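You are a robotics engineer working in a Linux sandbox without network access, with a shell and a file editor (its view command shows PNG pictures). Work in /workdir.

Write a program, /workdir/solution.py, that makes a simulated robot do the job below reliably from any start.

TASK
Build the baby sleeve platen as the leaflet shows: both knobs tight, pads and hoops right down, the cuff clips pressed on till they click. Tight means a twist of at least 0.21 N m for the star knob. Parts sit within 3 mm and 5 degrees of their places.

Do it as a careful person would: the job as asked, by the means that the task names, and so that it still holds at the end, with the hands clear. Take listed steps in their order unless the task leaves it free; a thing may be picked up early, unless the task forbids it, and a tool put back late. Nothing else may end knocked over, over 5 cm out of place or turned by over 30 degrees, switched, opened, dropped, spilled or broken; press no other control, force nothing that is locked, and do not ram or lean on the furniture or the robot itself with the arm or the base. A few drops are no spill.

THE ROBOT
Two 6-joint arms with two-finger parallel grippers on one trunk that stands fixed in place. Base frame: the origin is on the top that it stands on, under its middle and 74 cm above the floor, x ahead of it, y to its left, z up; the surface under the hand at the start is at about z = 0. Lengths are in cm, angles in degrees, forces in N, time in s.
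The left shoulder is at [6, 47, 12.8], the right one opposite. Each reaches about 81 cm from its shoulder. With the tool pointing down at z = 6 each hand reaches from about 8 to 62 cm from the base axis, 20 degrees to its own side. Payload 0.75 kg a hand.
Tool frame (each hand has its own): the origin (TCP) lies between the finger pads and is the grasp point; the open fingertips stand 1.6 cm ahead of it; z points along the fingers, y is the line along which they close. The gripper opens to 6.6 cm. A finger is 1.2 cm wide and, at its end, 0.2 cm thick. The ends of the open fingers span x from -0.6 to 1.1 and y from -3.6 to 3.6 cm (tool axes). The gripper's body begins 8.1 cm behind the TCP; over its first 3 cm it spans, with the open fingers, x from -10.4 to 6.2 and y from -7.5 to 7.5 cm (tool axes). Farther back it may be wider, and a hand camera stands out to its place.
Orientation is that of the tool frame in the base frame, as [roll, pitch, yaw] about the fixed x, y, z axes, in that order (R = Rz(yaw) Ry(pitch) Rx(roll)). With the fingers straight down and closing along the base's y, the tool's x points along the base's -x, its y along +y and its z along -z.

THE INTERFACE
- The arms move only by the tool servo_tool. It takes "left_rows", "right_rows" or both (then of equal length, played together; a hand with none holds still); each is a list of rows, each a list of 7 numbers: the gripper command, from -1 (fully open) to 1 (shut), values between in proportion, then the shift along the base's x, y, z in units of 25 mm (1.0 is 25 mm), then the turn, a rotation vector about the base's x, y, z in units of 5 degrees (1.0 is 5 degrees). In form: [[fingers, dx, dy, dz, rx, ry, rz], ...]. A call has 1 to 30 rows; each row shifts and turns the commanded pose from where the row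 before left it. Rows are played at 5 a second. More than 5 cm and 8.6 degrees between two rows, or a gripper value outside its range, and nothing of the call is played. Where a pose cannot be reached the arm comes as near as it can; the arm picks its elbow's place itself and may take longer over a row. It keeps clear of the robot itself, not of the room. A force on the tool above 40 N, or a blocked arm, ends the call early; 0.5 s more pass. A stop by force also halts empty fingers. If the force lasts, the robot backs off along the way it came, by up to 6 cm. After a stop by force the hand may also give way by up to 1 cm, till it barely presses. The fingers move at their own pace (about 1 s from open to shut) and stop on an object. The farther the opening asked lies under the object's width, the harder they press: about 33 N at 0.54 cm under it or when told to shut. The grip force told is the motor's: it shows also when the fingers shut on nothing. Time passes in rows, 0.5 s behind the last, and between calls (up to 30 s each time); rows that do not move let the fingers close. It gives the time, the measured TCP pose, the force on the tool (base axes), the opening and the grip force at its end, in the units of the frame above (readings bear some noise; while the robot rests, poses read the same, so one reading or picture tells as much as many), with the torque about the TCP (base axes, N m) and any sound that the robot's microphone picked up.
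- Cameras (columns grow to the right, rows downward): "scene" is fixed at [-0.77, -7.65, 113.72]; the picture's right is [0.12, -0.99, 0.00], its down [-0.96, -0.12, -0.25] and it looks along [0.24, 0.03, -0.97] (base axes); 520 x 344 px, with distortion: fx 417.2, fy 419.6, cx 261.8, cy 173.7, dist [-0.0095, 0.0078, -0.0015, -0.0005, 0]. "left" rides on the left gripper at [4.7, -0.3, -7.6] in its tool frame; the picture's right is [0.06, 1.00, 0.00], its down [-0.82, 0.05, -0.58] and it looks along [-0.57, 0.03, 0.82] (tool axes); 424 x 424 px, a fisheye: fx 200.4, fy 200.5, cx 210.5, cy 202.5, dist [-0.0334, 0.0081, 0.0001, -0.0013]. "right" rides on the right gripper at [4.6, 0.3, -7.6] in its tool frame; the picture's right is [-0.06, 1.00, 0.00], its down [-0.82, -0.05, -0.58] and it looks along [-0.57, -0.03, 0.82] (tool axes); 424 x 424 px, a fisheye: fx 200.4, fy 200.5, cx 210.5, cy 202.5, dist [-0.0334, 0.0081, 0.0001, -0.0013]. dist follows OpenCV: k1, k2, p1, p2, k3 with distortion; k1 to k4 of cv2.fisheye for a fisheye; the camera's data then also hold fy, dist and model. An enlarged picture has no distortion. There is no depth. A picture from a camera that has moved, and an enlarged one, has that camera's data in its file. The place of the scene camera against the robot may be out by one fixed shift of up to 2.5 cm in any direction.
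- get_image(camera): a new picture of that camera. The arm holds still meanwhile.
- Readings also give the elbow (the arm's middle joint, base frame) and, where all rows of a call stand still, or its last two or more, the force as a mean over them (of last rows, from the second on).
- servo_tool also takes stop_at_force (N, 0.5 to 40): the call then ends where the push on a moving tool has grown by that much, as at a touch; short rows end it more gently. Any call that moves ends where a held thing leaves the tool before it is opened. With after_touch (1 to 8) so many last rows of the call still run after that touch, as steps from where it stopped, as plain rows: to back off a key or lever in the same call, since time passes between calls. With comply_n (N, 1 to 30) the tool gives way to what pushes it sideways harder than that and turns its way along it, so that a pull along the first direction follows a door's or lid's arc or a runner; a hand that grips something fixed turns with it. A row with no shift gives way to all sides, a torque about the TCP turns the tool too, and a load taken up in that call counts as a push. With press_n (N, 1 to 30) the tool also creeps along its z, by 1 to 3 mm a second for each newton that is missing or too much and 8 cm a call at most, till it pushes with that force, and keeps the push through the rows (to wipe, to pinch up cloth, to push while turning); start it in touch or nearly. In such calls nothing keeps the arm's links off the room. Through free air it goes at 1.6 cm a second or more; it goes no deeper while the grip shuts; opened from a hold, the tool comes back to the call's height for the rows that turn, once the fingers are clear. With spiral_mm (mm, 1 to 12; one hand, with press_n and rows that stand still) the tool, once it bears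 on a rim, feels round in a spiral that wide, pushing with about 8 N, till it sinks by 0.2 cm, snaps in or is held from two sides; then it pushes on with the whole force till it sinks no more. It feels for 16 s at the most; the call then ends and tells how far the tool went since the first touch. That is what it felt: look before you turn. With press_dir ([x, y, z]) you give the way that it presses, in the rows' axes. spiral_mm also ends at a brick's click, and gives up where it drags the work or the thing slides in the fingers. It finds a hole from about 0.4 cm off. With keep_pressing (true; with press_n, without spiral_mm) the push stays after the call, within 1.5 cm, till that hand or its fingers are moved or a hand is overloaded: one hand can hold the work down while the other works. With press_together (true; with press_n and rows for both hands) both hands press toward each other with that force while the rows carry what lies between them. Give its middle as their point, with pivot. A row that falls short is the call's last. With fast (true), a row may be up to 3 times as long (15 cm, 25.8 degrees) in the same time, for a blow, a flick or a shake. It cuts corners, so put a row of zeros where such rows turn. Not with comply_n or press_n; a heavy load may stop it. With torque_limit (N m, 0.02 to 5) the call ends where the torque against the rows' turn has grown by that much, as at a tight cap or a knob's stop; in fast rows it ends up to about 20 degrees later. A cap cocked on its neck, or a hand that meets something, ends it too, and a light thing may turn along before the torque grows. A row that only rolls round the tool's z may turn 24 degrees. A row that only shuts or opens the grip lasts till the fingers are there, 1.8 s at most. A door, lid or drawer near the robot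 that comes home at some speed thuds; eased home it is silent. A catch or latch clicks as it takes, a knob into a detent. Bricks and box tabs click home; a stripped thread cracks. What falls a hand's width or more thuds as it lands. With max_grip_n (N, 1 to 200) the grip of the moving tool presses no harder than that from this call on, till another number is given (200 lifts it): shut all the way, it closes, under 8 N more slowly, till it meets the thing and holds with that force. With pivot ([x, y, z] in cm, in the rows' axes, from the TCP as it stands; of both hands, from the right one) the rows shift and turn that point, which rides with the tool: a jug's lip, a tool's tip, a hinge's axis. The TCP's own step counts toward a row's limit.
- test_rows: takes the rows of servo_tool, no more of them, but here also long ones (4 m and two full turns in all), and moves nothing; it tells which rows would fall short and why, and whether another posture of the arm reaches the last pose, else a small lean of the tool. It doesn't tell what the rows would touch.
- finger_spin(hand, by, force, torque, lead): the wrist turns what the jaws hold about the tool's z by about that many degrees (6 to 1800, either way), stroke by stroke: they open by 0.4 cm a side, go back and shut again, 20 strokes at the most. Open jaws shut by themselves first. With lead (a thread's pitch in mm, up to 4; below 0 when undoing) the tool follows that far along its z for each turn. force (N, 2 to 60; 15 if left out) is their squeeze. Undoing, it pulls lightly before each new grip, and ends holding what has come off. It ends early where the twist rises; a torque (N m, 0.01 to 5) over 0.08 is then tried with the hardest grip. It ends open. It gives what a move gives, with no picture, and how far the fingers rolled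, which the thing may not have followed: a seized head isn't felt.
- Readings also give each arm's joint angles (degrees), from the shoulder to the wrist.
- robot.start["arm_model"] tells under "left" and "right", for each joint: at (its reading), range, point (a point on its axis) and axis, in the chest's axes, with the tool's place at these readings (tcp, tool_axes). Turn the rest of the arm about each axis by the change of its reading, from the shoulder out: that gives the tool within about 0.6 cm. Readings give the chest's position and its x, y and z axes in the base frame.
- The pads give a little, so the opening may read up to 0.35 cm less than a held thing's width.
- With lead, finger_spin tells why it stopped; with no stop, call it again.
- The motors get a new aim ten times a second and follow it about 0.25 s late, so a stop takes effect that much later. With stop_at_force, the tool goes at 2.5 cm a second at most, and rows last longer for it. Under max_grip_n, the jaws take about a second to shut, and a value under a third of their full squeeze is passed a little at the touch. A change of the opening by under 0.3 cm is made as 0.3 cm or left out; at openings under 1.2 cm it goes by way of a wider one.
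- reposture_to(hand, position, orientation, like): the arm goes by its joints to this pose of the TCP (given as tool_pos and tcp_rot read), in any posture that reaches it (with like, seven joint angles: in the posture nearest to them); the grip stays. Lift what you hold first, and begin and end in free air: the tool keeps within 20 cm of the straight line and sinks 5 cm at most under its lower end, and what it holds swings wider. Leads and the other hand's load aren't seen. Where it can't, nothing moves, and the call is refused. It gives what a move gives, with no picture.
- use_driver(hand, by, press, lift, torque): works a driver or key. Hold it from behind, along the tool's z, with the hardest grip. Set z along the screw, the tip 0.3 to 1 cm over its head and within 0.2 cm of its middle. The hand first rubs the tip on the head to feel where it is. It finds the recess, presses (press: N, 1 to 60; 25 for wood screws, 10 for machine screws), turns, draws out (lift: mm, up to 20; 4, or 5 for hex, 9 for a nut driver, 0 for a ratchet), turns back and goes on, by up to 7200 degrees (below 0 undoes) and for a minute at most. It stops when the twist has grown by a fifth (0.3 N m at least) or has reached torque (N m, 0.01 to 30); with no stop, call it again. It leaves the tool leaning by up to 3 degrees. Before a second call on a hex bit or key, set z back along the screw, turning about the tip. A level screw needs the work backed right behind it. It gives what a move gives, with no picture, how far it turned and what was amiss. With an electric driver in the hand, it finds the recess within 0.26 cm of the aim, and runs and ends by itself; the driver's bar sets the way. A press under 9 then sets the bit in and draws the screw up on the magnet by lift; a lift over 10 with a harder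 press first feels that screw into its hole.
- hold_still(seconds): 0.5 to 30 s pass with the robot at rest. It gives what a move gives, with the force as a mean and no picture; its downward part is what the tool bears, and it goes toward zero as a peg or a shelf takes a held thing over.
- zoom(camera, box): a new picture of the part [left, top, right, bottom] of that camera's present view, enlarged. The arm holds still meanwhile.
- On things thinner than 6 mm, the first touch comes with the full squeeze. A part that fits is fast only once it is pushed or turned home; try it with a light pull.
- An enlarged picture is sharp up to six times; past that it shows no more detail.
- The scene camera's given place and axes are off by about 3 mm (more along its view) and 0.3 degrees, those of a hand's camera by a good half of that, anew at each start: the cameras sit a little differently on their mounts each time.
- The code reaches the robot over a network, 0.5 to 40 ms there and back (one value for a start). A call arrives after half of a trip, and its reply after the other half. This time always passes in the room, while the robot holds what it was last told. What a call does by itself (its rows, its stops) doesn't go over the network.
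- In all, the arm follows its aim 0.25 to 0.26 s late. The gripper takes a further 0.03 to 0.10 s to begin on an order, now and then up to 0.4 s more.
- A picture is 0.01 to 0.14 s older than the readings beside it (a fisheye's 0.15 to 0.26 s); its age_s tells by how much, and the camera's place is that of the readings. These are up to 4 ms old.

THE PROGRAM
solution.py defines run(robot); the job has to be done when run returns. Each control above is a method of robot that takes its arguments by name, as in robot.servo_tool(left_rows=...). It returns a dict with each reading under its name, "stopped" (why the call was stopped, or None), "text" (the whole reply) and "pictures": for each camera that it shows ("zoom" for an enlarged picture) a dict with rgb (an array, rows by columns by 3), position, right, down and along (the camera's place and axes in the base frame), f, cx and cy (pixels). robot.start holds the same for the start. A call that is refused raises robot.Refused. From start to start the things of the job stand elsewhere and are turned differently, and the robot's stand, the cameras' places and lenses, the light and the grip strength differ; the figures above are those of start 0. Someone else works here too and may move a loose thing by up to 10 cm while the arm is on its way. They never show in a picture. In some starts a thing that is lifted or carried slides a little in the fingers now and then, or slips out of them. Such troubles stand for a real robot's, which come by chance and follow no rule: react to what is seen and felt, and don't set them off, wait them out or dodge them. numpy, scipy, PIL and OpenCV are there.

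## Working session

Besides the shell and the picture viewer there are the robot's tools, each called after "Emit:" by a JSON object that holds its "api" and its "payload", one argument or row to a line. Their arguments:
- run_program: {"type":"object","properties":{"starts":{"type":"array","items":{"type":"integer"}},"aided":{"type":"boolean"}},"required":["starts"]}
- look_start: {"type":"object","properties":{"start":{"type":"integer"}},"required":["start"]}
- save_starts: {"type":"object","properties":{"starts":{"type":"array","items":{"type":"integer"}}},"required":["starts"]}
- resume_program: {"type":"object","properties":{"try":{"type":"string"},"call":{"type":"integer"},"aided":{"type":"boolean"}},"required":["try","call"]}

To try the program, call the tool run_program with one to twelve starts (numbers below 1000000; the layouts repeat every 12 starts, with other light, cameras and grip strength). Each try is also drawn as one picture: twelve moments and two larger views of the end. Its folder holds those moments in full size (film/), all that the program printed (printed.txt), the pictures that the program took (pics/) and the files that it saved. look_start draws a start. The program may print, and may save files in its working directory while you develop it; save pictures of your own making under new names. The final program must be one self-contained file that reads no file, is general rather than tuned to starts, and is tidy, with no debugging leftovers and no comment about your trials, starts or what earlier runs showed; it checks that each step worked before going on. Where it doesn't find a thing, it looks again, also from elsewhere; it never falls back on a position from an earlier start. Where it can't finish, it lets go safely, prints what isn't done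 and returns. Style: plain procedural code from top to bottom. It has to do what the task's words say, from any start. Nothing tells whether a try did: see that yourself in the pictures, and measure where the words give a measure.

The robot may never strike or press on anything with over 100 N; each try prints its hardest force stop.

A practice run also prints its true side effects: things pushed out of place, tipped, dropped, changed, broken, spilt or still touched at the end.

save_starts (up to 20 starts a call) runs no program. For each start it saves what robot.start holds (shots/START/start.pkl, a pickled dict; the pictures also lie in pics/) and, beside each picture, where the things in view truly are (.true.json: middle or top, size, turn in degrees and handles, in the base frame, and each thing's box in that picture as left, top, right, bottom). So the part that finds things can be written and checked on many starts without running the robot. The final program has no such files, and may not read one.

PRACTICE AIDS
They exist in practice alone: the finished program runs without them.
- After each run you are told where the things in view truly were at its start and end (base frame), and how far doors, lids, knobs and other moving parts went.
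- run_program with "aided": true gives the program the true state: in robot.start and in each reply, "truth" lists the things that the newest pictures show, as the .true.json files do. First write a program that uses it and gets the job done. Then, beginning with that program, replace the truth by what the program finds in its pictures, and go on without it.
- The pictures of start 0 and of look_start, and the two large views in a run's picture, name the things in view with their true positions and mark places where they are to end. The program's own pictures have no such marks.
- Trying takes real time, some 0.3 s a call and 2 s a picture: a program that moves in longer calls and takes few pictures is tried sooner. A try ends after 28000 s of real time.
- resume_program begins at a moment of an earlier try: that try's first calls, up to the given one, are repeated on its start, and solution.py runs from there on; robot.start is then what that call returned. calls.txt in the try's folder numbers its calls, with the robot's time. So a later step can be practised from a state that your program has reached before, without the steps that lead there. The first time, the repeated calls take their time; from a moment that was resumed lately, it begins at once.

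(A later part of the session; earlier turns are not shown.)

```bash
cd /workdir; cat src/00_head.py src/10_shapes.py
```

```text
"""Build the baby sleeve platen.

The scene camera finds the parts; the hand cameras then measure every part, and the
place it goes to, by fitting its known edges.  Lengths are in cm, angles in degrees.
A pose is a 4 x 4 matrix; a part's own frame has its origin in the middle of its
underside, and x along its length.
"""
import functools
import itertools

import cv2
import numpy as np
from scipy.ndimage import gaussian_filter1d
from scipy.spatial.transform import Rotation


# ---------------------------------------------------------------- poses

def unit(v):
    return v / (np.linalg.norm(v, axis=-1, keepdims=True) + 1e-12)


def turn(vector):
    """Rotation matrix of a rotation vector in degrees."""
    return cv2.Rodrigues(np.radians(np.asarray(vector, float)))[0]


def pose(x=0.0, y=0.0, z=0.0, yaw=0.0, pitch=0.0, roll=0.0):
    T = np.eye(4)
    T[:3, :3] = turn([0, 0, yaw]) @ turn([0, pitch, 0]) @ turn([roll, 0, 0])
    T[:3, 3] = x, y, z
    return T


def inv(T):
    S = np.eye(4)
    S[:3, :3] = T[:3, :3].T
    S[:3, 3] = -S[:3, :3] @ T[:3, 3]
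    return S


def apply(T, points):
    return np.asarray(points, float) @ T[:3, :3].T + T[:3, 3]


def moved(T, step):
    """T shifted by step[:3] and turned about its own origin by step[3:] (base axes)."""
    S = T.copy()
    S[:3, :3] = turn(step[3:6]) @ T[:3, :3]
    S[:3, 3] += step[:3]
    return S


def raised(T, height):
    return moved(T, np.array([0, 0, height, 0, 0, 0.0]))


def gap(T, S):
    """The step that takes T to S."""
    angle = Rotation.from_matrix(S[:3, :3] @ T[:3, :3].T).as_rotvec(degrees=True)
    return np.r_[S[:3, 3] - T[:3, 3], angle]


def heading(T):
    return np.degrees(np.arctan2(T[1, 0], T[0, 0]))


def lean(T):
    return np.degrees(np.arccos(np.clip(T[2, 2], -1, 1)))


def size(v):
    return float(np.linalg.norm(v))


def spread(*deviations, axes=np.eye(4)):
    """Covariance of a step with these deviations along and about the axes of a pose."""
    scaled = np.kron(np.eye(2), axes[:3, :3]) * deviations
    return scaled @ scaled.T


# ---------------------------------------------------------------- shapes
# An edge point is a row: place, tangent, the normals of its two faces, and its sort.
# OUTLINE points count only where the part ends against what lies behind it, FACE
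# points whenever their first face is seen.  POST and DETAIL are the same two without
# a telling colour.

OUTLINE, FACE, POST, DETAIL = range(4)
UP, DOWN = (0, 0, 1), (0, 0, -1)


def line(a, b, face, other, sort, step=0.3):
    a, b = np.array(a, float), np.array(b, float)
    n = max(1, round(size(b - a) / step))
    along = (np.arange(n)[:, None] + 0.5) / n
    return np.hstack([a + (b - a) * along, np.tile([*unit(b - a), *face, *other, sort], (n, 1))])


def loop(corners, z, sort, face=UP, step=0.3, closed=True):
    """Level edges through the corners, with the material on their left."""
    ends = zip(corners, np.roll(corners, -1, 0) if closed else corners[1:])
    return np.vstack([line((*a, z), (*b, z), face, unit(np.array([b[1] - a[1], a[0] - b[0], 0])), sort, step)
                      for a, b in ends])


def oblong(x0, x1, half, radius=0.0, radius_low=None):
    """Corners of a rounded rectangle, anticlockwise."""
    low = radius if radius_low is None else radius_low
    corners = []
    for k, (x, y, r) in enumerate([(x1, half, radius), (x0, half, low), (x0, -half, low), (x1, -half, radius)]):
        middle = np.array([x - r * (1 if k in (0, 3) else -1), y - r * np.sign(y)])
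        for a in np.radians(90 * k + np.linspace(0, 90, 5 if r else 1)):
            corners.append(middle + r * np.array([np.cos(a), np.sin(a)]))
    return np.array(corners)


def ring(x, y, radius, n=14):
    a = np.arange(n) * 2 * np.pi / n
    return np.c_[x + radius * np.cos(a), y + radius * np.sin(a)]


def circle(x, y, z, radius, sort=DETAIL, face=UP, n=14):
    return loop(ring(x, y, radius / np.cos(np.pi / n), n), z, sort, face, step=9)


def uprights(corners, z0, z1, sort=OUTLINE, step=0.3):
    sides = np.roll(corners, -1, 0) - corners
    normals = unit(np.c_[sides[:, 1], -sides[:, 0], np.zeros(len(sides))])
    return np.vstack([line((*c, z0), (*c, z1), n, m, sort, step)
                      for c, n, m in zip(corners, normals, np.roll(normals, 1, 0))])


def prism(corners, z0, z1, step=0.3):
    return np.vstack([loop(corners, z1, OUTLINE, UP, step), loop(corners, z0, OUTLINE, DOWN, step),
                      uprights(corners, z0, z1, OUTLINE, step)])


def block(x0, x1, y0, y1, z0, z1):
    """A convex solid as rows (normal, offset): inside is normal . p <= offset."""
    return np.c_[np.vstack([np.eye(3), -np.eye(3)]), [x1, y1, z1, -x0, -y0, -z0]]


def placed(solids, T, margin=0.0):
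    normals = solids[..., :3] @ T[:3, :3].T
    return np.concatenate([normals, (solids[..., 3] + normals @ T[:3, 3] + margin)[..., None]], -1)


def distances(points, solids):
    """For each point, about how far it is from the nearest solid; negative inside one."""
    planes = np.reshape(solids, (-1, 4)).astype(np.float32)
    flat = np.reshape(points, (-1, 3)).astype(np.float32)
    beyond = (planes[:, :3] @ flat.T - planes[:, 3:]).reshape(-1, 6, len(flat))
    return beyond.max(1).min(0, initial=99).reshape(np.shape(points)[:-1])


def lattice(box, step):
    """Points that fill a box, its corners among them."""
    axes = [np.linspace(a, b, int(np.ceil((b - a) / step)) + 1) for a, b in np.reshape(box, (3, 2))]
    return np.array(list(itertools.product(*axes)))


def shape(colour, edges, boxes, rests=(), symmetry=1, solids=None):
    """A kind of part: its edges, the boxes that fill it, and the poses in which it can lie."""
    return dict(colour=colour, edges=np.vstack(edges), boxes=np.array(boxes, float), symmetry=symmetry,
                solids=np.array(solids or [block(*box) for box in boxes]), rests=[pose(), *rests],
                hull=np.vstack([lattice(box, 2.7) for box in boxes]))


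def star(radius):
    a = np.arange(40) * np.pi / 20
    return (radius + 0.11 * np.cos(5 * a))[:, None] * np.c_[np.cos(a), np.sin(a)]


def finger_corner(side, across, outer, back, opening):
    """A point on one of a finger's four long edges, so far back from its tip (tool frame)."""
    x = 0.855 + 0.236 * back if across > 0 else -0.132 - 0.254 * back
    y = 0.176 + 0.305 * back if outer > 0 else 0.044 * back
    return np.array([x, side * (opening / 2 + y), TIP - back])


def finger_edges(side):
    """Outline edges of the end of an open finger."""
    def at(across, outer, back):
        return finger_corner(side, across, outer, back, OPEN)
    flank = {1: unit(np.array([1, 0, 0.236])), -1: unit(np.array([-1, 0, 0.254]))}
    face = {1: unit(np.array([0, side, 0.305])), -1: unit(np.array([0, -side, -0.044]))}
    return np.vstack([*[line(at(a, b, 0), at(a, b, 3), flank[a], face[b], OUTLINE, 0.2) for a in flank for b in face],
                      line(at(1, -1, 0), at(-1, -1, 0), face[-1], UP, OUTLINE, 0.13)])


def finger_solid(side, opening):
    planes = []
    for normal, corner in (((1, 0, 0.236), (1, 1)), ((-1, 0, 0.254), (-1, 1)), ((0, side, 0.305), (1, 1)),
                           ((0, -side, -0.044), (1, -1)), (UP, (1, 1))):
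        normal = unit(np.array(normal, float))
        planes.append([*normal, normal @ finger_corner(side, *corner, 0, opening)])
    return np.array(planes + [[*DOWN, 7.5]])


TIP, OPEN = 1.6, 6.6                                          # fingertips ahead of the TCP; widest opening
SHEET = (0, -0.94, 0.34)                                      # the way the leaflet faces
PLATE, RISER, BED, RIM, BAR = 1.0, 3.0, 0.4, 1.6, 1.0         # heights
STUD_X, PIN_X, ROW_Y, STUD_TOP, PIN_TOP = 8.25, 1.95, 4.5, 6.42, 5.03
BED_HOLE, POCKET_X, PEG_X = 11.6, -4.4, 7.9                   # along a bed
ROWS = (ROW_Y, -ROW_Y)
PINS = [(x, y, top) for x, top in ((STUD_X, STUD_TOP), (PIN_X, PIN_TOP)) for y in ROWS]
BED_OUTLINE = np.vstack([[[13.1, -2.6], [13.1, 2.6], [4.31, 2.6]], oblong(-13.1, 4.3, 3.2, 0.52, 1.53), [[4.31, -2.6]]])

SHAPES = {
    'base': shape('blue', [loop(oblong(-10.75, 10.75, 7.5, 1.18), PLATE, FACE),
                           *[circle(x, y, top, 0.19) for x, y, top in PINS],
                           *[circle(PIN_X, y, PIN_TOP - 0.16, 0.3) for y in ROWS],
                           *[uprights(ring(x, y, 0.31, 16), 2.0, top - 0.2, POST) for x, y, top in PINS]],
                  [(-10.75, 10.75, -7.5, 7.5, 0, PLATE),
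                   *[(x - 0.2, x + 0.2, y - 0.2, y + 0.2, PLATE, top - 0.2) for x, y, top in PINS]]),
    'bed': shape('metal', [loop(BED_OUTLINE, BED, FACE), circle(BED_HOLE, 0, BED, 0.37), circle(5.3, 0, BED, 0.37),
                           circle(PEG_X, 1.8, RIM, 0.14), circle(PEG_X, -1.8, RIM, 0.14),
                           loop(oblong(-11.87, 3.07, 1.95, 0.91), RIM, DETAIL, step=0.5),
                           loop(oblong(-11.56, 2.77, 1.665, 0.64)[::-1], RIM, DETAIL, step=0.5)],
                 [(-13.1, 4.3, -3.2, 3.2, 0, BED), (4.3, 13.1, -2.6, 2.6, 0, BED), (-11.7, 2.9, -1.9, 1.9, BED, RIM),
                  (7.75, 8.05, 1.65, 1.95, BED, RIM), (7.75, 8.05, -1.95, -1.65, BED, RIM)]),
    'hoop': shape('metal', [loop(oblong(-8.4, 8.4, 2.9, 1.9), 1.3, FACE),
                            loop(oblong(-7.62, 7.62, 2.115, 1.06)[::-1], 1.15, FACE)],
                  [(-7, 7, 2.2, 2.9, 0, 1.3), (-7, 7, -2.9, -2.2, 0, 1.3),
                   (7.7, 8.4, -1.7, 1.7, 0, 1.3), (-8.4, -7.7, -1.7, 1.7, 0, 1.3)], symmetry=2),
    'riser': shape('black', [prism(oblong(-9.5, 9.5, 1.4), 0, RISER), circle(8.0, 0, RISER, 0.37),
                             circle(1.7, 0, RISER, 0.37)], [(-9.5, 9.5, -1.4, 1.4, 0, RISER)]),
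    'bar': shape('green', [loop(oblong(-6.2, 6.2, 1.2), BAR, FACE), *[circle(x, 0, BAR, 0.38) for x in ROWS]],
                 [(-6.2, 6.2, -1.2, 1.2, 0, BAR)], symmetry=2),
    'pad': shape('red', [loop(oblong(-7, 7, 1.5, 0.55), 0.9, FACE)], [(-7, 7, -1.5, 1.5, 0, 0.9)], symmetry=2),
    'knob': shape('red', [prism(star(1.39), 1.0, 2.15), loop(star(1.24), 2.3, OUTLINE),
                          uprights(ring(0, 0, 0.8, 16), 0.1, 0.9, POST), circle(0, 0, 0, 0.8, POST, DOWN)],
                  [(-1, 1, -1, 1, 1.0, 2.25), (-0.55, 0.55, -0.55, 0.55, 0, 1.0)], symmetry=5),
    'clip': shape('yellow', [prism(oblong(-0.8, 0.8, 2.6), 0, 1.6), prism(oblong(-0.38, 0.38, 1.23), 1.6, 2.78),
                             circle(0, 1.8, 0, 0.27, face=DOWN), circle(0, -1.8, 0, 0.27, face=DOWN)],
                  [(-0.8, 0.8, -2.6, 2.6, 0, 1.6), (-0.38, 0.38, -1.23, 1.23, 1.5, 2.78)],
                  rests=[pose(-1.2, 0, 0.8, pitch=90)], symmetry=2),
    'leaflet': shape('metal', [line((-21, 0, 0), (21, 0, 0), SHEET, (0, -0.34, -0.94), FACE, 1.0),
                               *[line((x, 0, 0), (x, 9.65, 26.5), SHEET, (x / 21, 0, 0), FACE, 1.0) for x in (21, -21)]],
                     [(-21, 21, 0, 3, -0.2, -0.1)],
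                     solids=[np.vstack([block(-21, 21, 0, 20, 0, 26.5)[[0, 1, 2, 3, 5]], [*SHEET, 0]])]),
    'fingers': shape('black', [finger_edges(1), finger_edges(-1)], [(0, 0.1, 0, 0.1, -40, -39)]),
}


def corners(kind):
    """The eight corners of each of a part's boxes."""
    return np.array([list(itertools.product(box[:2], box[2:4], box[4:])) for box in SHAPES[kind]['boxes']])
```

```bash
cd /workdir; cat src/20_vision.py
```

```text
# ---------------------------------------------------------------- pictures

def project(pic, points):
    d = points - pic['position']
    x, y, z = d @ pic['right'], d @ pic['down'], d @ pic['along']
    k = pic.get('dist')
    if pic.get('model') == 'fisheye':
        r = np.hypot(x, y) + 1e-9
        t = np.arctan2(r, z)
        scale = t * (1 + k[0] * t ** 2 + k[1] * t ** 4 + k[2] * t ** 6 + k[3] * t ** 8) / r
        x, y = x * scale, y * scale
    else:
        z = np.maximum(z, 1e-3)
        x, y = x / z, y / z
        if k is not None:
            r2 = np.minimum(x * x + y * y, 2.0)
            scale = 1 + k[0] * r2 + k[1] * r2 ** 2 + k[4] * r2 ** 3
            x, y = (x * scale + 2 * k[2] * x * y + k[3] * (r2 + 2 * x * x),
                    y * scale + 2 * k[3] * x * y + k[2] * (r2 + 2 * y * y))
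    return np.stack([pic['cx'] + pic['f'] * x, pic['cy'] + pic.get('fy', pic['f']) * y], -1) - 0.5


def in_view(pic, uv, margin=2.0):
    height, width = pic['rgb'].shape[:2]
    u, v = uv[..., 0], uv[..., 1]
    seen = (u > margin) & (u < width - 1 - margin) & (v > margin) & (v < height - 1 - margin)
    if pic.get('model') == 'fisheye':
        seen &= np.hypot(u - pic['cx'], v - pic['cy']) < 0.495 * width - margin
    return seen


def hidden(eye, points, solids):
    """Which points lie behind one of the solids, seen from the eye."""
    if not len(solids) or not len(points):
        return np.zeros(len(points), bool)
    normals = solids[..., :3].reshape(-1, 3)
    room = (solids[..., 3].ravel() - normals @ eye)[None]
    rate = (points - eye) @ normals.T
    rate[np.abs(rate) < 1e-9] = 1e-9
    at = room / rate
    shape = (len(points),) + solids.shape[:2]
    enter = np.where(rate < 0, at, -9.0).reshape(shape).max(2)
    leave = np.where(rate > 0, at, 9.0).reshape(shape).min(2)
    return (np.maximum(enter, 0) < np.minimum(leave, 1)).any(1)


def table_colour(rgb):
    """Median colour of the teal top in a picture, or None."""
    f = rgb.reshape(-1, 3)[::7].astype(np.float32) + 1
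    r, g, b = f.T
    teal = (g > 1.25 * r) & (b > 1.15 * r) & (b < 1.2 * g) & (b > 0.8 * g) & (g > 50)
    return np.median(f[teal], 0) if teal.sum() > 150 else None


def ramp(value, zero, one):
    return np.clip((value - zero) / (one - zero), 0, 1)


def likeness(rgb, colour):
    """How much white-balanced pixels look like the named colour, 0 to 1."""
    logs = np.log(np.maximum(rgb, 0) + 4)
    a, b = logs[..., 0] - logs[..., 1], logs[..., 2] - logs[..., 1]
    if colour == 'blue':
        return ramp(b, 0.12, 0.28) * ramp(a, 0.2, 0.0)
    if colour == 'red':
        return ramp(a, 0.25, 0.55)
    if colour == 'green':
        return ramp(b, -0.18, -0.38) * ramp(a, -0.15, -0.3)
    if colour == 'yellow':
        return ramp(b, -0.45, -0.85) * ramp(a, -0.3, -0.12) * ramp(a, 0.6, 0.4)
    if colour == 'teal':
        return ramp(a, -0.2, -0.33) * ramp(np.abs(b), 0.28, 0.15)
    neutral = ramp(a, -0.32, -0.15) * ramp(a, 0.4, 0.22) * ramp(np.abs(b), 0.36, 0.22)
    if colour == 'black':
        return np.maximum(neutral * np.maximum(ramp(rgb[..., 1], 105, 80), 0.6 * ramp(rgb[..., 1], 200, 160)), ramp(rgb.max(-1), 65, 50))
    return neutral * ramp(rgb[..., 1], 62, 85)


def balanced(pic, gains, robot=()):
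    """The picture with a white-balanced copy of its pixels, and the robot's solids in its way."""
    return dict(pic, img=(pic['rgb'] * gains).astype(np.float32), robot=np.reshape(robot, (-1, 6, 4)))


def white_gains(rgb):
    table = table_colour(rgb)
    return np.ones(3) if table is None else np.array([0.64, 1.0, 1.0]) * table[1] / table


def sample(img, uv):
    uv = uv.astype(np.float32)
    return cv2.remap(img, uv[..., 0], uv[..., 1], cv2.INTER_LINEAR, borderMode=cv2.BORDER_REPLICATE)


# ---------------------------------------------------------------- edge fitting

def seen_edges(pic, edges, T, solids):
    """Indices, places, pixels and outward picture normals of the edge points in view."""
    R = T[:3, :3]
    points = apply(T, edges[:, :3])
    to_eye = unit(pic['position'] - points)
    first = np.sum(to_eye * (edges[:, 6:9] @ R.T), 1)
    second = np.sum(to_eye * (edges[:, 9:12] @ R.T), 1)
    uv = project(pic, points)
    seen = np.where(edges[:, 12] % 2 == OUTLINE, (first > 0) != (second > 0), first > 0.15)
    seen &= (to_eye @ pic['along'] < -0.3) & in_view(pic, uv, 4)
    index = np.nonzero(seen)[0]
    index = index[~hidden(pic['position'], points[index], solids)]
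    points, uv = points[index], uv[index]
    tangent = unit(project(pic, points + 0.01 * edges[index, 3:6] @ R.T) - uv)
    normal = np.c_[-tangent[:, 1], tangent[:, 0]]
    away = edges[index, 9:12] + edges[index, 6:9] * (edges[index, 12:13] % 2 == OUTLINE)
    outward = project(pic, points + 0.01 * away @ R.T) - uv
    normal *= np.where(np.sum(outward * normal, 1) < 0, -1, 1)[:, None]
    return index, points, uv, normal


def match_edges(pic, edges, colour, T, solids, reach):
    """Search across each visible edge point for the picture's edge, within reach (cm).

    Gives the points' indices, the pixels found, the normals, the pixels per cm, and
    a mask of the points that found an edge."""
    index, points, uv, normal = seen_edges(pic, edges, T, solids)
    if not len(index):
        return index, uv, normal, np.zeros(0), np.zeros(0, bool)
    d = points - pic['position']
    scale = pic['f'] / (np.linalg.norm(d, axis=1) if pic.get('model') == 'fisheye' else d @ pic['along'])
    span = np.clip(reach * scale, 1.5, 45)[:, None]
    pitch = 0.5 if span.max() < 10 else 1.0
    offsets = np.arange(-np.ceil(span.max()) - 4, np.ceil(span.max()) + 4.1, pitch)
    across = uv[:, None] + offsets[None, :, None] * normal[:, None]
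    tangent = np.c_[normal[:, 1], -normal[:, 0]][:, None]
    profile = sum(sample(pic['img'], across + k * tangent) for k in (-1.3, 0, 1.3)) / 3
    slope = np.linalg.norm(gaussian_filter1d(profile, 0.8 / pitch, axis=1, order=1, mode='nearest'), axis=2) / pitch
    own = likeness(profile, colour)
    lit = own * profile.sum(2)
    lit *= own.max(1, keepdims=True) / (lit.max(1, keepdims=True) + 1e-6)       # a top face is brighter than its sides
    own = np.where(edges[index, 12:13] == FACE, lit, own)
    inside, outside = np.roll(own, int(2.5 / pitch), 1), np.roll(own, -int(2.5 / pitch), 1)
    fitting = inside * (1.25 - outside)
    weight = np.where(edges[index, 12:13] >= POST, 0.8, fitting)
    peak = (slope >= np.roll(slope, 1, 1)) & (slope > np.roll(slope, -1, 1)) & (np.abs(offsets) <= span)
    score = np.where(peak & (slope > 2.0), np.sqrt(slope), 0) * weight * np.exp(-0.6 * (offsets / span) ** 2)
    best = np.clip(score.argmax(1), 1, len(offsets) - 2)
    rows = np.arange(len(index))
    before, top, after = (slope[rows, best + k] for k in (-1, 0, 1))
    found = offsets[best] + pitch * np.clip(0.5 * (before - after) / np.minimum(before - 2 * top + after, -1e-6), -1, 1)
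    return index, uv + found[:, None] * normal, normal, scale, score[rows, best] > 0.35


def edge_rows(pic, points, found, normal, origin):
    """Residuals (pixels) and their change with a step of the body about the origin."""
    uv = project(pic, points)
    slope = np.stack([np.sum((project(pic, points + 0.001 * e) - uv) * normal, 1) for e in np.eye(3)], 1) / 0.001
    return np.sum((found - uv) * normal, 1), np.hstack([slope, np.radians(np.cross(points - origin, slope))])


def fit_pose(pics, shapes, start, doubt, blockers, reaches):
    """Pose of a rigid group of shapes, given as (kind, pose within the group), near start with this covariance.

    Gives the pose, its covariance, and the share and the number of the visible edge
    points that agree with it."""
    stiff = np.linalg.inv(doubt)
    blockers = np.reshape(blockers, (-1, 6, 4))
    T, info, share, count = start.copy(), stiff, 0.0, 0
    for reach in reaches:
        own = [placed(SHAPES[kind]['solids'], T @ S, -0.03) for kind, S in shapes]
        matches, visible = [], 0
        for pic, (kind, S) in itertools.product(pics, shapes):
            edges, solids = SHAPES[kind]['edges'], np.concatenate([pic['robot'], blockers, *own])
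            index, found, normal, scale, ok = match_edges(pic, edges, SHAPES[kind]['colour'], T @ S, solids, reach)
            visible += len(index)
            if ok.any():
                matches.append((pic, apply(S, edges[index[ok], :3]), found[ok], normal[ok], scale[ok]))
        if not matches:
            return T, np.linalg.inv(stiff), 0.0, 0
        scale = np.concatenate([m[4] for m in matches])
        noise = np.hypot(0.25, 0.008 * scale)
        for tighten in (0.5, 0.3, 0.2, 0.12):
            parts = [edge_rows(pic, apply(T, p), found, normal, T[:3, 3]) for pic, p, found, normal, _ in matches]
            miss, rows = (np.concatenate(x) for x in zip(*parts))
            width = np.maximum(1.5 * noise, tighten * reach * scale)
            weight = 1 / (1 + (miss / width) ** 2) ** 2 / np.maximum(noise, width / 3) ** 2 / 9
            info = stiff + rows.T @ (rows * weight[:, None])
            T = moved(T, np.linalg.solve(info, rows.T @ (weight * miss) + stiff @ gap(T, start)))
        count = int(np.sum(np.abs(miss) < np.hypot(0.8, 0.035 * scale)))
        share = count / max(visible, 1)
    return T, np.linalg.inv(info), share, count


# ---------------------------------------------------------------- finding things

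GRID = 0.3      # cell size of the views from above


def middle(kind):
    points = corners(kind).reshape(-1, 3)
    return (points.min(0) + points.max(0)) / 2


def alike(kind, T):
    """The poses in which a part looks just as it does at T."""
    count = SHAPES[kind]['symmetry']
    return [T @ pose(yaw=360 * k / count) for k in range(count)]


def laid(kind, T):
    """The nearest pose in which the part lies on the table."""
    rests = [rest @ pose(yaw=180 * k) for rest in SHAPES[kind]['rests'] for k in range(min(SHAPES[kind]['symmetry'], 2))]
    rest = max(rests, key=lambda R: round(R[2, :3] @ T[2, :3], 6))
    M = T[:3, :3] @ rest[:3, :3].T
    S = pose(yaw=np.degrees(np.arctan2(M[1, 0] - M[0, 1], M[0, 0] + M[1, 1]))) @ rest
    S[:2, 3] += (apply(T, middle(kind)) - apply(S, middle(kind)))[:2]
    return S


def top_view(pics, low, high, height):
    """Colours of a level plane on a grid from low to high (nan where no picture shows it), and the grid."""
    x, y = np.meshgrid(*(np.arange(a, b, GRID) for a, b in zip(low, high)), indexing='ij')
    points = np.stack([x, y, np.full_like(x, height)], -1)
    view = np.full(points.shape, np.nan, np.float32)
    for pic in pics:
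        uv = project(pic, points)
        seen = in_view(pic, uv) & ((points - pic['position']) @ pic['along'] > 1)
        view[seen] = sample(pic['img'], uv)[seen]
    return view, points


def shadow(pic, grid, solids):
    """Which points of a grid the solids hide."""
    coarse = grid[::2, ::2]
    mask = hidden(pic['position'], coarse.reshape(-1, 3), solids).reshape(coarse.shape[:2])
    return mask.repeat(2, 0).repeat(2, 1)[:grid.shape[0], :grid.shape[1]]


def in_sight(pic, kind, T, blockers):
    """The share of a part that a picture shows."""
    points = apply(T, SHAPES[kind]['hull'])
    seen = in_view(pic, project(pic, points)) & ((points - pic['position']) @ pic['along'] > 1)
    return np.mean(seen & ~hidden(pic['position'], points, np.concatenate([pic['robot'], placed(blockers, pose(), -0.1)])))


def stencil(kind, T):
    """Weights for the part's footprint and for a band of ground round it, centred on the origin."""
    outline = apply(T, corners(kind))[..., :2] / GRID
    half = np.ceil(np.abs(outline).max((0, 1)) + 2.2 / GRID).astype(int)
    inside = np.zeros(2 * half + 1, np.uint8)
    for box in outline:
        cv2.fillConvexPoly(inside, cv2.convexHull(np.round((box + half)[:, ::-1] * 16).astype(np.int32)), 1, shift=4)
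    away = cv2.distanceTransform(1 - inside, cv2.DIST_L2, 3) * GRID
    return [(mask / mask.sum()).astype(np.float32) for mask in (inside, (away > 0.7) & (away < 2.0))]


def likely_poses(pics, kind, low, high, taken, count):
    """Poses on the table at which the colours suit the part, best first; taken are other things' solids."""
    shape, height = SHAPES[kind], SHAPES[kind]['boxes'][0, 4:].mean()
    view, points = top_view(pics, low, high, height)
    unknown = ~np.isfinite(view[..., 0]) | shadow(pics[0], points, pics[0]['robot'])
    other = shadow(pics[0], points, taken)
    view = np.nan_to_num(view)
    ground = np.maximum(likeness(view, 'teal'), other)
    maps = [np.where(unknown, 0.4, m).astype(np.float32) for m in (likeness(view, shape['colour']) * ~other, ground)]
    step = np.clip(60 / np.abs(shape['boxes']).max(), 4, 18)
    turns = [pose(yaw=yaw) @ rest for rest in shape['rests'] for yaw in np.arange(0, 360 / shape['symmetry'], step)]
    best, which = np.zeros(other.shape, np.float32), np.zeros(other.shape, int)
    for k, T in enumerate(turns):
        score = np.prod([cv2.filter2D(m, -1, w, borderType=cv2.BORDER_REPLICATE) for m, w in zip(maps, stencil(kind, T))], 0)
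        which[score > best] = k
        best = np.maximum(best, score)
    found = []
    while len(found) < count and best.max() > (0.18 if kind in ('base', 'leaflet') else 0.27):
        i, j = np.unravel_index(best.argmax(), best.shape)
        found.append(pose(*points[i, j, :2]) @ turns[which[i, j]])
        cv2.circle(best, (int(j), int(i)), int(max(2.5, 0.5 * np.abs(shape['boxes']).max()) / GRID), 0, -1)
    return found


def variants(kind, T):
    """Poses that look much like T from above."""
    if kind == 'knob':
        return [T @ pose(yaw=yaw) for yaw in (0, 24, 48)]
    centre, facing = apply(T, middle(kind)), heading(T @ pose(yaw=90)) - 90
    poses = [pose(yaw=facing + yaw) @ rest for rest in SHAPES[kind]['rests'] for yaw in (0, 180)]
    return [pose(*(centre - apply(S, middle(kind)))[:2]) @ S for S in poses]


def overlap(kind, T, solids):
    """Whether a part at T would lie well inside any of the solids."""
    return len(solids) > 0 and distances(apply(T, SHAPES[kind]['hull']), solids).min() < -0.25


def find(pics, kind, low, high, taken, count, doubt):
    """Poses of up to count parts of a kind that lie on the table between low and high, best first."""
    fits = []
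    for T in likely_poses(pics, kind, low, high, taken, count + 2):
        tries = [fit_pose(pics, [(kind, pose())], S, doubt, taken, (1.2, 0.6, 0.3, 0.15, 0.1)) for S in variants(kind, T)]
        T, _, share, number = max(tries, key=lambda fit: fit[2])
        shown = in_sight(pics[0], kind, T, taken)
        print('  find', kind, apply(T, middle(kind)).round(1), round(heading(T)), round(share, 2), number, round(shown, 2))  # dev
        if share > (0.5 if kind == 'leaflet' else 0.65) and number > 20 and shown > 0.6:
            fits.append((share, T))
    found = []
    for _, T in sorted(fits, key=lambda fit: -fit[0]):
        if not any(overlap(kind, T, placed(SHAPES[kind]['solids'], S, 0.4)) for S in found):
            found.append(T)
    return found[:count]
```

```bash
cd /workdir; cat src/30_arm.py src/40_world.py
```

```text
# ---------------------------------------------------------------- arm kinematics
# Joints here are: swing, shoulder, elbow, forearm roll, wrist bend, tool roll.

HANDS = ('left', 'right')
SLACK = np.array([0.25, 0.55, 0.3, 0, 0, 0])     # half the play that friction gives a joint
INWARD, OUTWARD = 75.6, 50.0                              # how far an arm may swing
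TOOL_AXES = np.array([[0.0, 0, 1], [0, 1, 0], [-1, 0, 0]])

now = {}        # the newest readings
arms = {}       # for each hand: its dimensions, commanded joints, grip and load


class Trouble(Exception):
    """A step did not work; the caller may look again and retry."""


def set_up_arm(hand):
    model = now['arm_model'][hand]
    points = np.array(model['point'] + [model['tcp']]) + now['chest position']
    upper = points[3] - points[1]
    outward = np.cross(model['axis'][1], UP)
    side = np.sign(points[1, 1])
    limits = np.array(model['range'])[[0, 1, 3, 4, 5, 6]] + [4.0, -4.0]
    limits[0] = sorted([-INWARD * side, OUTWARD * side])
    limits[2, 0], limits[3], limits[4, 0] = 25, [-80, 80], 8
    arms[hand] = dict(shoulder=points[1], upper=size(upper), fore=size(points[5] - points[3]),
                      tool=size(points[7] - points[5]), side=side, limits=limits, grip=-1.0, load=None,
                      bend=np.degrees(np.arctan2(upper @ outward, upper[2])) - model['at'][1])
    arms[hand].update({'aim': joints(hand), 'calibrated': False, 'fingers found': False, 'lens': now['pictures'][hand],
                       'camera': inv(read_pose(hand)) @ camera_pose(now['pictures'][hand])})


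def about(axis, degrees):
    """Rotation matrices about the x, y or z axis (0, 1, 2) for an array of angles."""
    a = np.radians(degrees)
    i, j = (axis + 1) % 3, (axis + 2) % 3
    R = np.zeros(np.shape(a) + (3, 3))
    R[..., axis, axis] = 1
    R[..., i, i] = R[..., j, j] = np.cos(a)
    R[..., j, i], R[..., i, j] = np.sin(a), -np.sin(a)
    return R


def links(hand, q):
    """Elbow, wrist and tool pose at the joints q (or at an array of them)."""
    arm, q = arms[hand], np.asarray(q, float)
    swing = about(2, q[..., 0])
    elbow = arm['shoulder'] + arm['upper'] * (swing @ about(1, q[..., 1] + arm['bend']))[..., 2]
    fore = swing @ about(1, q[..., 1] + q[..., 2] - 90)
    wrist = elbow + arm['fore'] * fore[..., 0]
    T = np.zeros(q.shape[:-1] + (4, 4))
    T[..., :3, :3] = fore @ about(0, q[..., 3]) @ about(1, q[..., 4]) @ about(0, q[..., 5]) @ TOOL_AXES
    T[..., :3, 3] = wrist + arm['tool'] * T[..., :3, 2]
    T[..., 3, 3] = 1
    return elbow, wrist, T


def forward(hand, q):
    return links(hand, q)[2]


def backward(hand, T):
    """Joints for a tool pose (or an array of them); out of reach, the elbow comes out straight."""
    arm = arms[hand]
    wrist = T[..., :3, 3] - arm['tool'] * T[..., :3, 2] - arm['shoulder']
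    swing = np.degrees(np.arctan2(wrist[..., 1], wrist[..., 0]))
    out, far = np.hypot(wrist[..., 0], wrist[..., 1]), np.linalg.norm(wrist, axis=-1)
    cosine = (far ** 2 - arm['upper'] ** 2 - arm['fore'] ** 2) / (2 * arm['upper'] * arm['fore'])
    fold = np.arccos(np.clip(cosine, -1, 1))
    lead = np.arctan2(arm['fore'] * np.sin(fold), arm['upper'] + arm['fore'] * np.cos(fold))
    shoulder = np.degrees(np.arctan2(out, wrist[..., 2]) - lead) - arm['bend']
    elbow = np.degrees(fold) + arm['bend']
    fore = about(2, swing) @ about(1, shoulder + elbow - 90)
    W = np.swapaxes(fore, -1, -2) @ T[..., :3, :3] @ TOOL_AXES.T
    hand_joints = np.degrees([np.arctan2(W[..., 1, 0], -W[..., 2, 0]), np.arccos(np.clip(W[..., 0, 0], -1, 1)),
                              np.arctan2(W[..., 0, 1], W[..., 0, 2])])
    return np.stack([swing, shoulder, elbow, *hand_joints], -1)


def leeway(hand, q):
    """Degrees left to the nearest joint limit; negative beyond one or out of reach."""
    limits = arms[hand]['limits']
    return np.minimum(q - limits[:, 0], limits[:, 1] - q).min(-1)


def read_pose(hand):
    roll, pitch, yaw = now[hand + '_tcp_rot']
    return pose(*now[hand + '_tool_pos'], yaw, pitch, roll)


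def joints(hand):
    return backward(hand, read_pose(hand))


# ---------------------------------------------------------------- where the arms truly are
# Each arm's errors: its shift against the scene camera (3), the offsets of its joints (6)
# and their sag (4).  A Kalman filter learns them from what the hand cameras see.

DOUBT = np.array([0.3, 0.3, 0.4, 1.2, 1.5, 1.5, 2.0, 2.0, 2.0, 0.5, 0.5, 0.5, 0.5])
DRIFT = np.array([0.02, 0.02, 0.02, 0.04, 0.06, 0.06, 0.1, 0.1, 0.1, 0, 0, 0, 0])
belief = {}


def forget_errors():
    shared = np.diag(np.r_[1.5, 1.5, np.zeros(len(DOUBT) - 2)] ** 2)
    belief.update(errors=np.zeros((2, len(DOUBT))),
                  doubt=np.kron(np.eye(2), np.diag(DOUBT ** 2)) + np.kron(np.ones((2, 2)), shared))


def joint_errors(hand, q, errors):
    elbow, wrist, T = links(hand, q)
    swing = about(2, q[..., 0])
    out, across, tool = swing[..., 0], swing[..., 1], T[..., :3, 2]
    loads = [np.sum((wrist - arms[hand]['shoulder']) * out, -1) / 15 - 2.7, np.sum((wrist - elbow) * out, -1) / 8 - 3,
             np.sum(tool * across, -1) * 2, np.sum(tool * out, -1) * 2]
    total = np.zeros_like(q) + errors[3:9]
    total[..., 1:5] += np.stack(loads, -1) * errors[9:]
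    return total


def where(hand, q, change=0.0):
    """True elbow, wrist and tool pose when the joints read q."""
    errors = belief['errors'][HANDS.index(hand)] + change
    elbow, wrist, T = links(hand, q + joint_errors(hand, q, errors))
    T[..., :3, 3] += errors[:3]
    return elbow + errors[:3], wrist + errors[:3], T


def tool(hand):
    return where(hand, joints(hand))[2]


def solve(hand, T):
    """What the joints must read for the tool to be truly at T."""
    errors = belief['errors'][HANDS.index(hand)]
    true = backward(hand, pose(*-errors[:3]) @ T)
    return true - joint_errors(hand, true - joint_errors(hand, true, errors), errors)


def learn(hand, seen, known, noise):
    """Update the errors from a body seen at one pose and known to be at another.  Tells whether that was credible."""
    q, index, n = joints(hand), HANDS.index(hand), len(DOUBT)
    in_tool = inv(tool(hand)) @ seen
    slope = np.zeros((6, 2, n))
    slope[:, index] = np.array([gap(seen, where(hand, q, e)[2] @ in_tool) for e in 0.01 * np.eye(n)]).T / 0.01
    slope = slope.reshape(6, -1)
    doubt = belief['doubt'] + np.diag(np.kron(np.eye(2)[index], DRIFT ** 2))
    miss, weight = gap(seen, known), np.linalg.inv(slope @ doubt @ slope.T + noise)
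    print('    surprise', round(miss @ weight @ miss, 1))  # dev
    if miss @ weight @ miss > 36:
        belief['doubt'] = doubt + np.diag(np.kron(np.eye(2)[index], (3 * DRIFT) ** 2))
        return False
    gain = doubt @ slope.T @ weight
    belief.update(errors=belief['errors'] + (gain @ miss).reshape(2, n), doubt=doubt - gain @ slope @ doubt)
    return True


# ---------------------------------------------------------------- moving

def play(robot, hand, path, rest=1, **options):
    """Command the joints along the path, then rest so many rows.  Tells why it stopped."""
    arm = arms[hand]
    poses = forward(hand, np.vstack([arm['aim'], *path]))
    rows = [[arm['grip'], *(gap(a, b) / [2.5, 2.5, 2.5, 5, 5, 5]).tolist()] for a, b in zip(poses, poses[1:])]
    rows += [[arm['grip']] + [0.0] * 6] * rest
    for first in range(0, len(rows), 30):
        now.update(robot.servo_tool(**{hand + '_rows': rows[first:first + 30]}, **options))
        if now['stopped']:
            arm['aim'] = joints(hand)
            return now['stopped']
    if len(path):
        arm['aim'] = np.array(path[-1])
    return None


def paced(hand, waypoints, stride):
    """Joint steps through the waypoints that move the tool by at most stride cm, eased at both ends."""
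    dense = np.vstack([waypoints[0]] + [np.linspace(a, b, 13)[1:] for a, b in zip(waypoints, waypoints[1:])])
    poses = forward(hand, dense)
    steps = np.array([gap(a, b) for a, b in zip(poses, poses[1:])])
    effort = np.maximum(np.linalg.norm(steps[:, :3], axis=1) / stride, np.linalg.norm(steps[:, 3:], axis=1) / 7.5)
    done = np.r_[0, np.cumsum(effort + 1e-9)]
    n = int(np.ceil(done[-1] + (1.5 if done[-1] > 0.5 else 0)))
    speed = np.minimum(np.minimum(np.arange(n) + 1, n - np.arange(n)) / 2.5, 1)
    marks = np.cumsum(speed) / speed.sum() * done[-1]
    return np.stack([np.interp(marks, done, joint) for joint in dense.T], 1)


def push(hand):
    return now[hand + '_wrist_force'][2]


def drive(robot, hand, waypoints, stride=4.0, touch=np.inf, **options):
    """Take the joints through the waypoints, with the play taken up in the way they go.

    While the upward force stays under touch, what is left between command and reading
    is friction and sag, and is noted so."""
    arm, start = arms[hand], joints(hand)
    aims = [arm['aim']]
    for a, b in zip([start, *waypoints], waypoints):
        lag = np.sign(b - a) * SLACK * (np.abs(b - a) > 0.05)
        aims.append(b + lag)
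    stopped = play(robot, hand, paced(hand, aims, stride), **options)
    if push(hand) < touch and not stopped:
        q = joints(hand)
        went = np.abs(q - start) > 0.12
        noted = q + np.where(went, lag, arm['aim'] - q).clip(-SLACK, SLACK)
        trust = np.where((SLACK > 0) | (np.abs(q - start).max() > 3), 1.0, 0.5)
        arm['aim'] = arm['aim'] + trust * (noted - arm['aim'])
    return stopped


def shift(robot, hand, T, stride=2.0, **options):
    """Take the tool to T in a straight line."""
    start = tool(hand)
    step = gap(start, T)
    n = int(max(size(step[:3]) / 2.5, size(step[3:]) / 15)) + 1
    path = solve(hand, np.array([moved(start, step * (k + 1) / n) for k in range(n)]))
    if leeway(hand, path).min() < -3:
        raise Trouble('out of reach')
    return drive(robot, hand, list(path), stride, **options)


def trimmed(hand, T, point):
    """Joints that put a point riding with the tool in its place, without the two stickiest joints moving."""
    q, used = solve(hand, T), [1, 3, 4, 5]
    q[[0, 2]] = joints(hand)[[0, 2]]
    for _ in range(2):
        poses = where(hand, q + np.vstack([np.zeros(6), 0.01 * np.eye(6)[used]]))[2]
        miss = np.array([np.r_[apply(T, point) - apply(S, point), gap(S, T)[5]] for S in poses])
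        q[used] += np.linalg.lstsq((miss[0] - miss[1:]).T / 0.01, miss[0], rcond=0.02)[0]
    return q


def steer(robot, hand, T, point=(0, 0, 0), within=0.07):
    """Take the tool to T in free air, and correct it till the point is within so many cm, sideways."""
    goal = solve(hand, T)
    for _ in range(3):
        if np.abs(joints(hand) - goal)[[0, 2]].max() > 0.3:
            shift(robot, hand, T, rest=0)
    for _ in range(3):
        miss = apply(T, point) - apply(tool(hand), point)
        if size(miss * [1, 1, 0.5]) > within or abs(gap(tool(hand), T)[5]) > 0.4:
            drive(robot, hand, [trimmed(hand, T, point)], rest=0)
    print('    steered', (apply(tool(hand), point) - apply(T, point)).round(2), gap(T, tool(hand))[3:].round(1))  # dev


def set_fingers(robot, hand, opening):
    arms[hand]['grip'] = float(np.clip(1 - 2 * opening / OPEN, -1, 1))
    play(robot, hand, [], rest=2)
    return now[hand + '_grip_width']


# ---------------------------------------------------------------- the room
# A part is a dict: its kind, its pose (None while it is lost), and once it is built in,
# its seat, which is its pose on the base.

parts = []
NO_SOLIDS = np.zeros((0, 6, 4))
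ROOM = 15.5         # how far the arms may go sideways beyond their shoulders


def the(kind):
    return next(part for part in parts if part['kind'] == kind)


def carried(part):
    return any(arms[hand]['load'] is part for hand in HANDS)


def resting(*but):
    """The parts whose places are known and that are not in a hand."""
    return [part for part in parts if part['pose'] is not None and not carried(part) and all(part is not p for p in but)]


def solids_of(some, T=np.eye(4)):
    return np.concatenate([NO_SOLIDS, *[placed(SHAPES[part['kind']]['solids'], T @ part['pose']) for part in some]])


def beam(a, b, half):
    along = unit(b - a)
    across = unit(np.cross(along, [0.01, 0.02, 1]))
    T = pose(*a)
    T[:3, :3] = np.c_[along, across, np.cross(along, across)]
    return placed(block(-half, size(b - a) + half, -half, half, -half, half), T)


def trunk_solids():
    """The pole with its head, and the two plinths that the arms turn on."""
    origin = pose(*belief['errors'][:, :2].mean(0))
    solids = [block(-4.5, 4.5, -4.5, 4.5, 0, 7), beam(np.array([0, 0, 5.0]), np.array([-19, 0, 56.0]), 2.5),
              block(-24, -6, -9, 9, 55, 77)]
    for hand in HANDS:
        foot = pose(*arms[hand]['shoulder'][:2])
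        solids += [placed(block(-10.5, 10.5, -4.4, 4.4, 0, 2), foot @ pose(yaw=yaw)) for yaw in (0, 45, 90, 135)]
        solids += [placed(block(-7, 7, -3, 3, 0, 17), foot @ pose(yaw=yaw)) for yaw in (0, 45, 90, 135)]
    return placed(np.array(solids), origin)


def arm_solids(hand, q):
    """Upper arm, forearm, and the gripper with its fingers."""
    elbow, wrist, T = where(hand, q)
    return np.array([beam(arms[hand]['shoulder'] + [0, 0, 4], elbow, 4.5), beam(elbow, wrist, 4.0),
                     placed(block(-12.5, 6.5, -4, 4, -20, -7), T), placed(block(-3, 3, -8, 8, -12, -4), T),
                     placed(block(-2, 2.5, -5.5, 5.5, -4, 2), T)])


def other(hand):
    return HANDS[1 - HANDS.index(hand)]


def obstacles(hand, *but):
    return np.concatenate([solids_of(resting(*but)), trunk_solids(), arm_solids(other(hand), joints(other(hand)))])


@functools.lru_cache(maxsize=200)
def gripper_balls(opening):
    """Balls that cover the gripper, as rows of place (tool frame) and radius."""
    balls = []
    for side, back in itertools.product((1, -1), (0, 0.8, 1.7, 2.7, 4, 5.5, 7.2)):
        for outer in (1, -1) if back else (1,):
            ends = [finger_corner(side, across, outer, back, opening) for across in (1, -1)]
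            balls += [[*point, 0.06 * back] for point in np.linspace(*ends, 3 if back > 1 else 2)]
    for box in ((-2.5, 2.5, -7.5, 7.5, -11, -7.6), (5.9, 5.9, -1.2, 1.2, -9.6, -7.4), (-10.7, -5, -2.5, 2.5, -10.3, -10.3),
                (-12.2, -12.2, -2.5, 2.5, -13.4, -13.4), (-8.7, 3, -2.5, 2.5, -16, -16)):
        balls += [[*point, 0.6] for point in lattice(box, 5.1)]
    return np.array(balls)


def clearance(hand, q, solids, balls, table=True):
    """For each row of joints, how far the balls on the tool and the arm stay from the solids and the room's limits."""
    elbow, wrist, T = where(hand, q)
    on_tool = np.einsum('nij,pj->npi', T[:, :3, :3], balls[:, :3]) + T[:, None, :3, 3]
    on_arm = np.stack([elbow + share * (wrist - elbow) for share in np.linspace(0, 1, 5)], 1)
    points, radii = np.concatenate([on_tool, on_arm], 1), np.r_[balls[:, 3], np.full(5, 4.5)]
    room = distances(points, solids)
    if table:
        room = np.minimum(room, points[..., 2])
    shoulder = abs(arms[hand]['shoulder'][1])
    room = np.minimum(room, shoulder + ROOM - np.abs(points[..., 1] - belief['errors'][HANDS.index(hand), 1]))
    return (room - radii).min(1)


def tool_balls(hand):
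    """The gripper as it is now, with what it holds."""
    balls, load = gripper_balls(round(now[hand + '_grip_width'], 1)), arms[hand]['load']
    if load is None:
        return balls
    hull = apply(load['grip'], SHAPES[load['kind']]['hull'])
    return np.vstack([balls, np.c_[hull, np.zeros(len(hull))]])


# ---------------------------------------------------------------- routes

TUCKED = np.array([0, -20.0, 100, 0, 100, 0])
STANCES = (TUCKED, np.array([0, -5.0, 75, 0, 110, 0]), np.array([0, -5.0, 105, 0, 80, 0]))


def detours(hand, a, b):
    """Ways from the joints a to the joints b, as lists of waypoints."""
    def lifted(q, height):
        return solve(hand, raised(where(hand, q)[2], height))

    def drawn_in(q, stance, roll):
        return np.r_[q[0], stance[1:5], roll[5]]
    yield [b]
    for height in (4, 9, 16):
        yield [lifted(a, height), b]
        yield [lifted(b, height), b]
        yield [lifted(a, height), lifted(b, height), b]
    for stance, height in itertools.product(STANCES, (0, 8)):
        for first, second in ((a, b), (a, a), (b, b)):
            yield [lifted(a, height), drawn_in(a, stance, first), drawn_in(b, stance, second), lifted(b, height), b]


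def travel(robot, hand, goal):
    """Take the arm to these joints, clear of everything that is known."""
    start, solids, balls = joints(hand), obstacles(hand), tool_balls(hand)
    wanted = min(2.5, clearance(hand, np.array([start, goal]), solids, balls).min() - 0.3)
    best, most = None, -np.inf
    for way in detours(hand, start, goal):
        if leeway(hand, np.array(way)).min() < min(0, leeway(hand, np.array([start, goal])).min()) - 0.5:
            continue
        room = clearance(hand, paced(hand, [start, *way], 2.5), solids, balls).min()
        if room > most:
            best, most = way, room
        if room >= wanted:
            break
    print('  travel', hand, goal.round(), 'ways', best and len(best), 'room', round(most, 1), round(wanted, 1))  # dev
    if most < min(0.5, wanted):
        raise Trouble('no clear way')
    stopped = drive(robot, hand, best)
    if stopped:
        raise Trouble(stopped)


def park(robot, hand):
    if np.abs(joints(hand) - TUCKED).max() > 8:
        travel(robot, hand, TUCKED)
```

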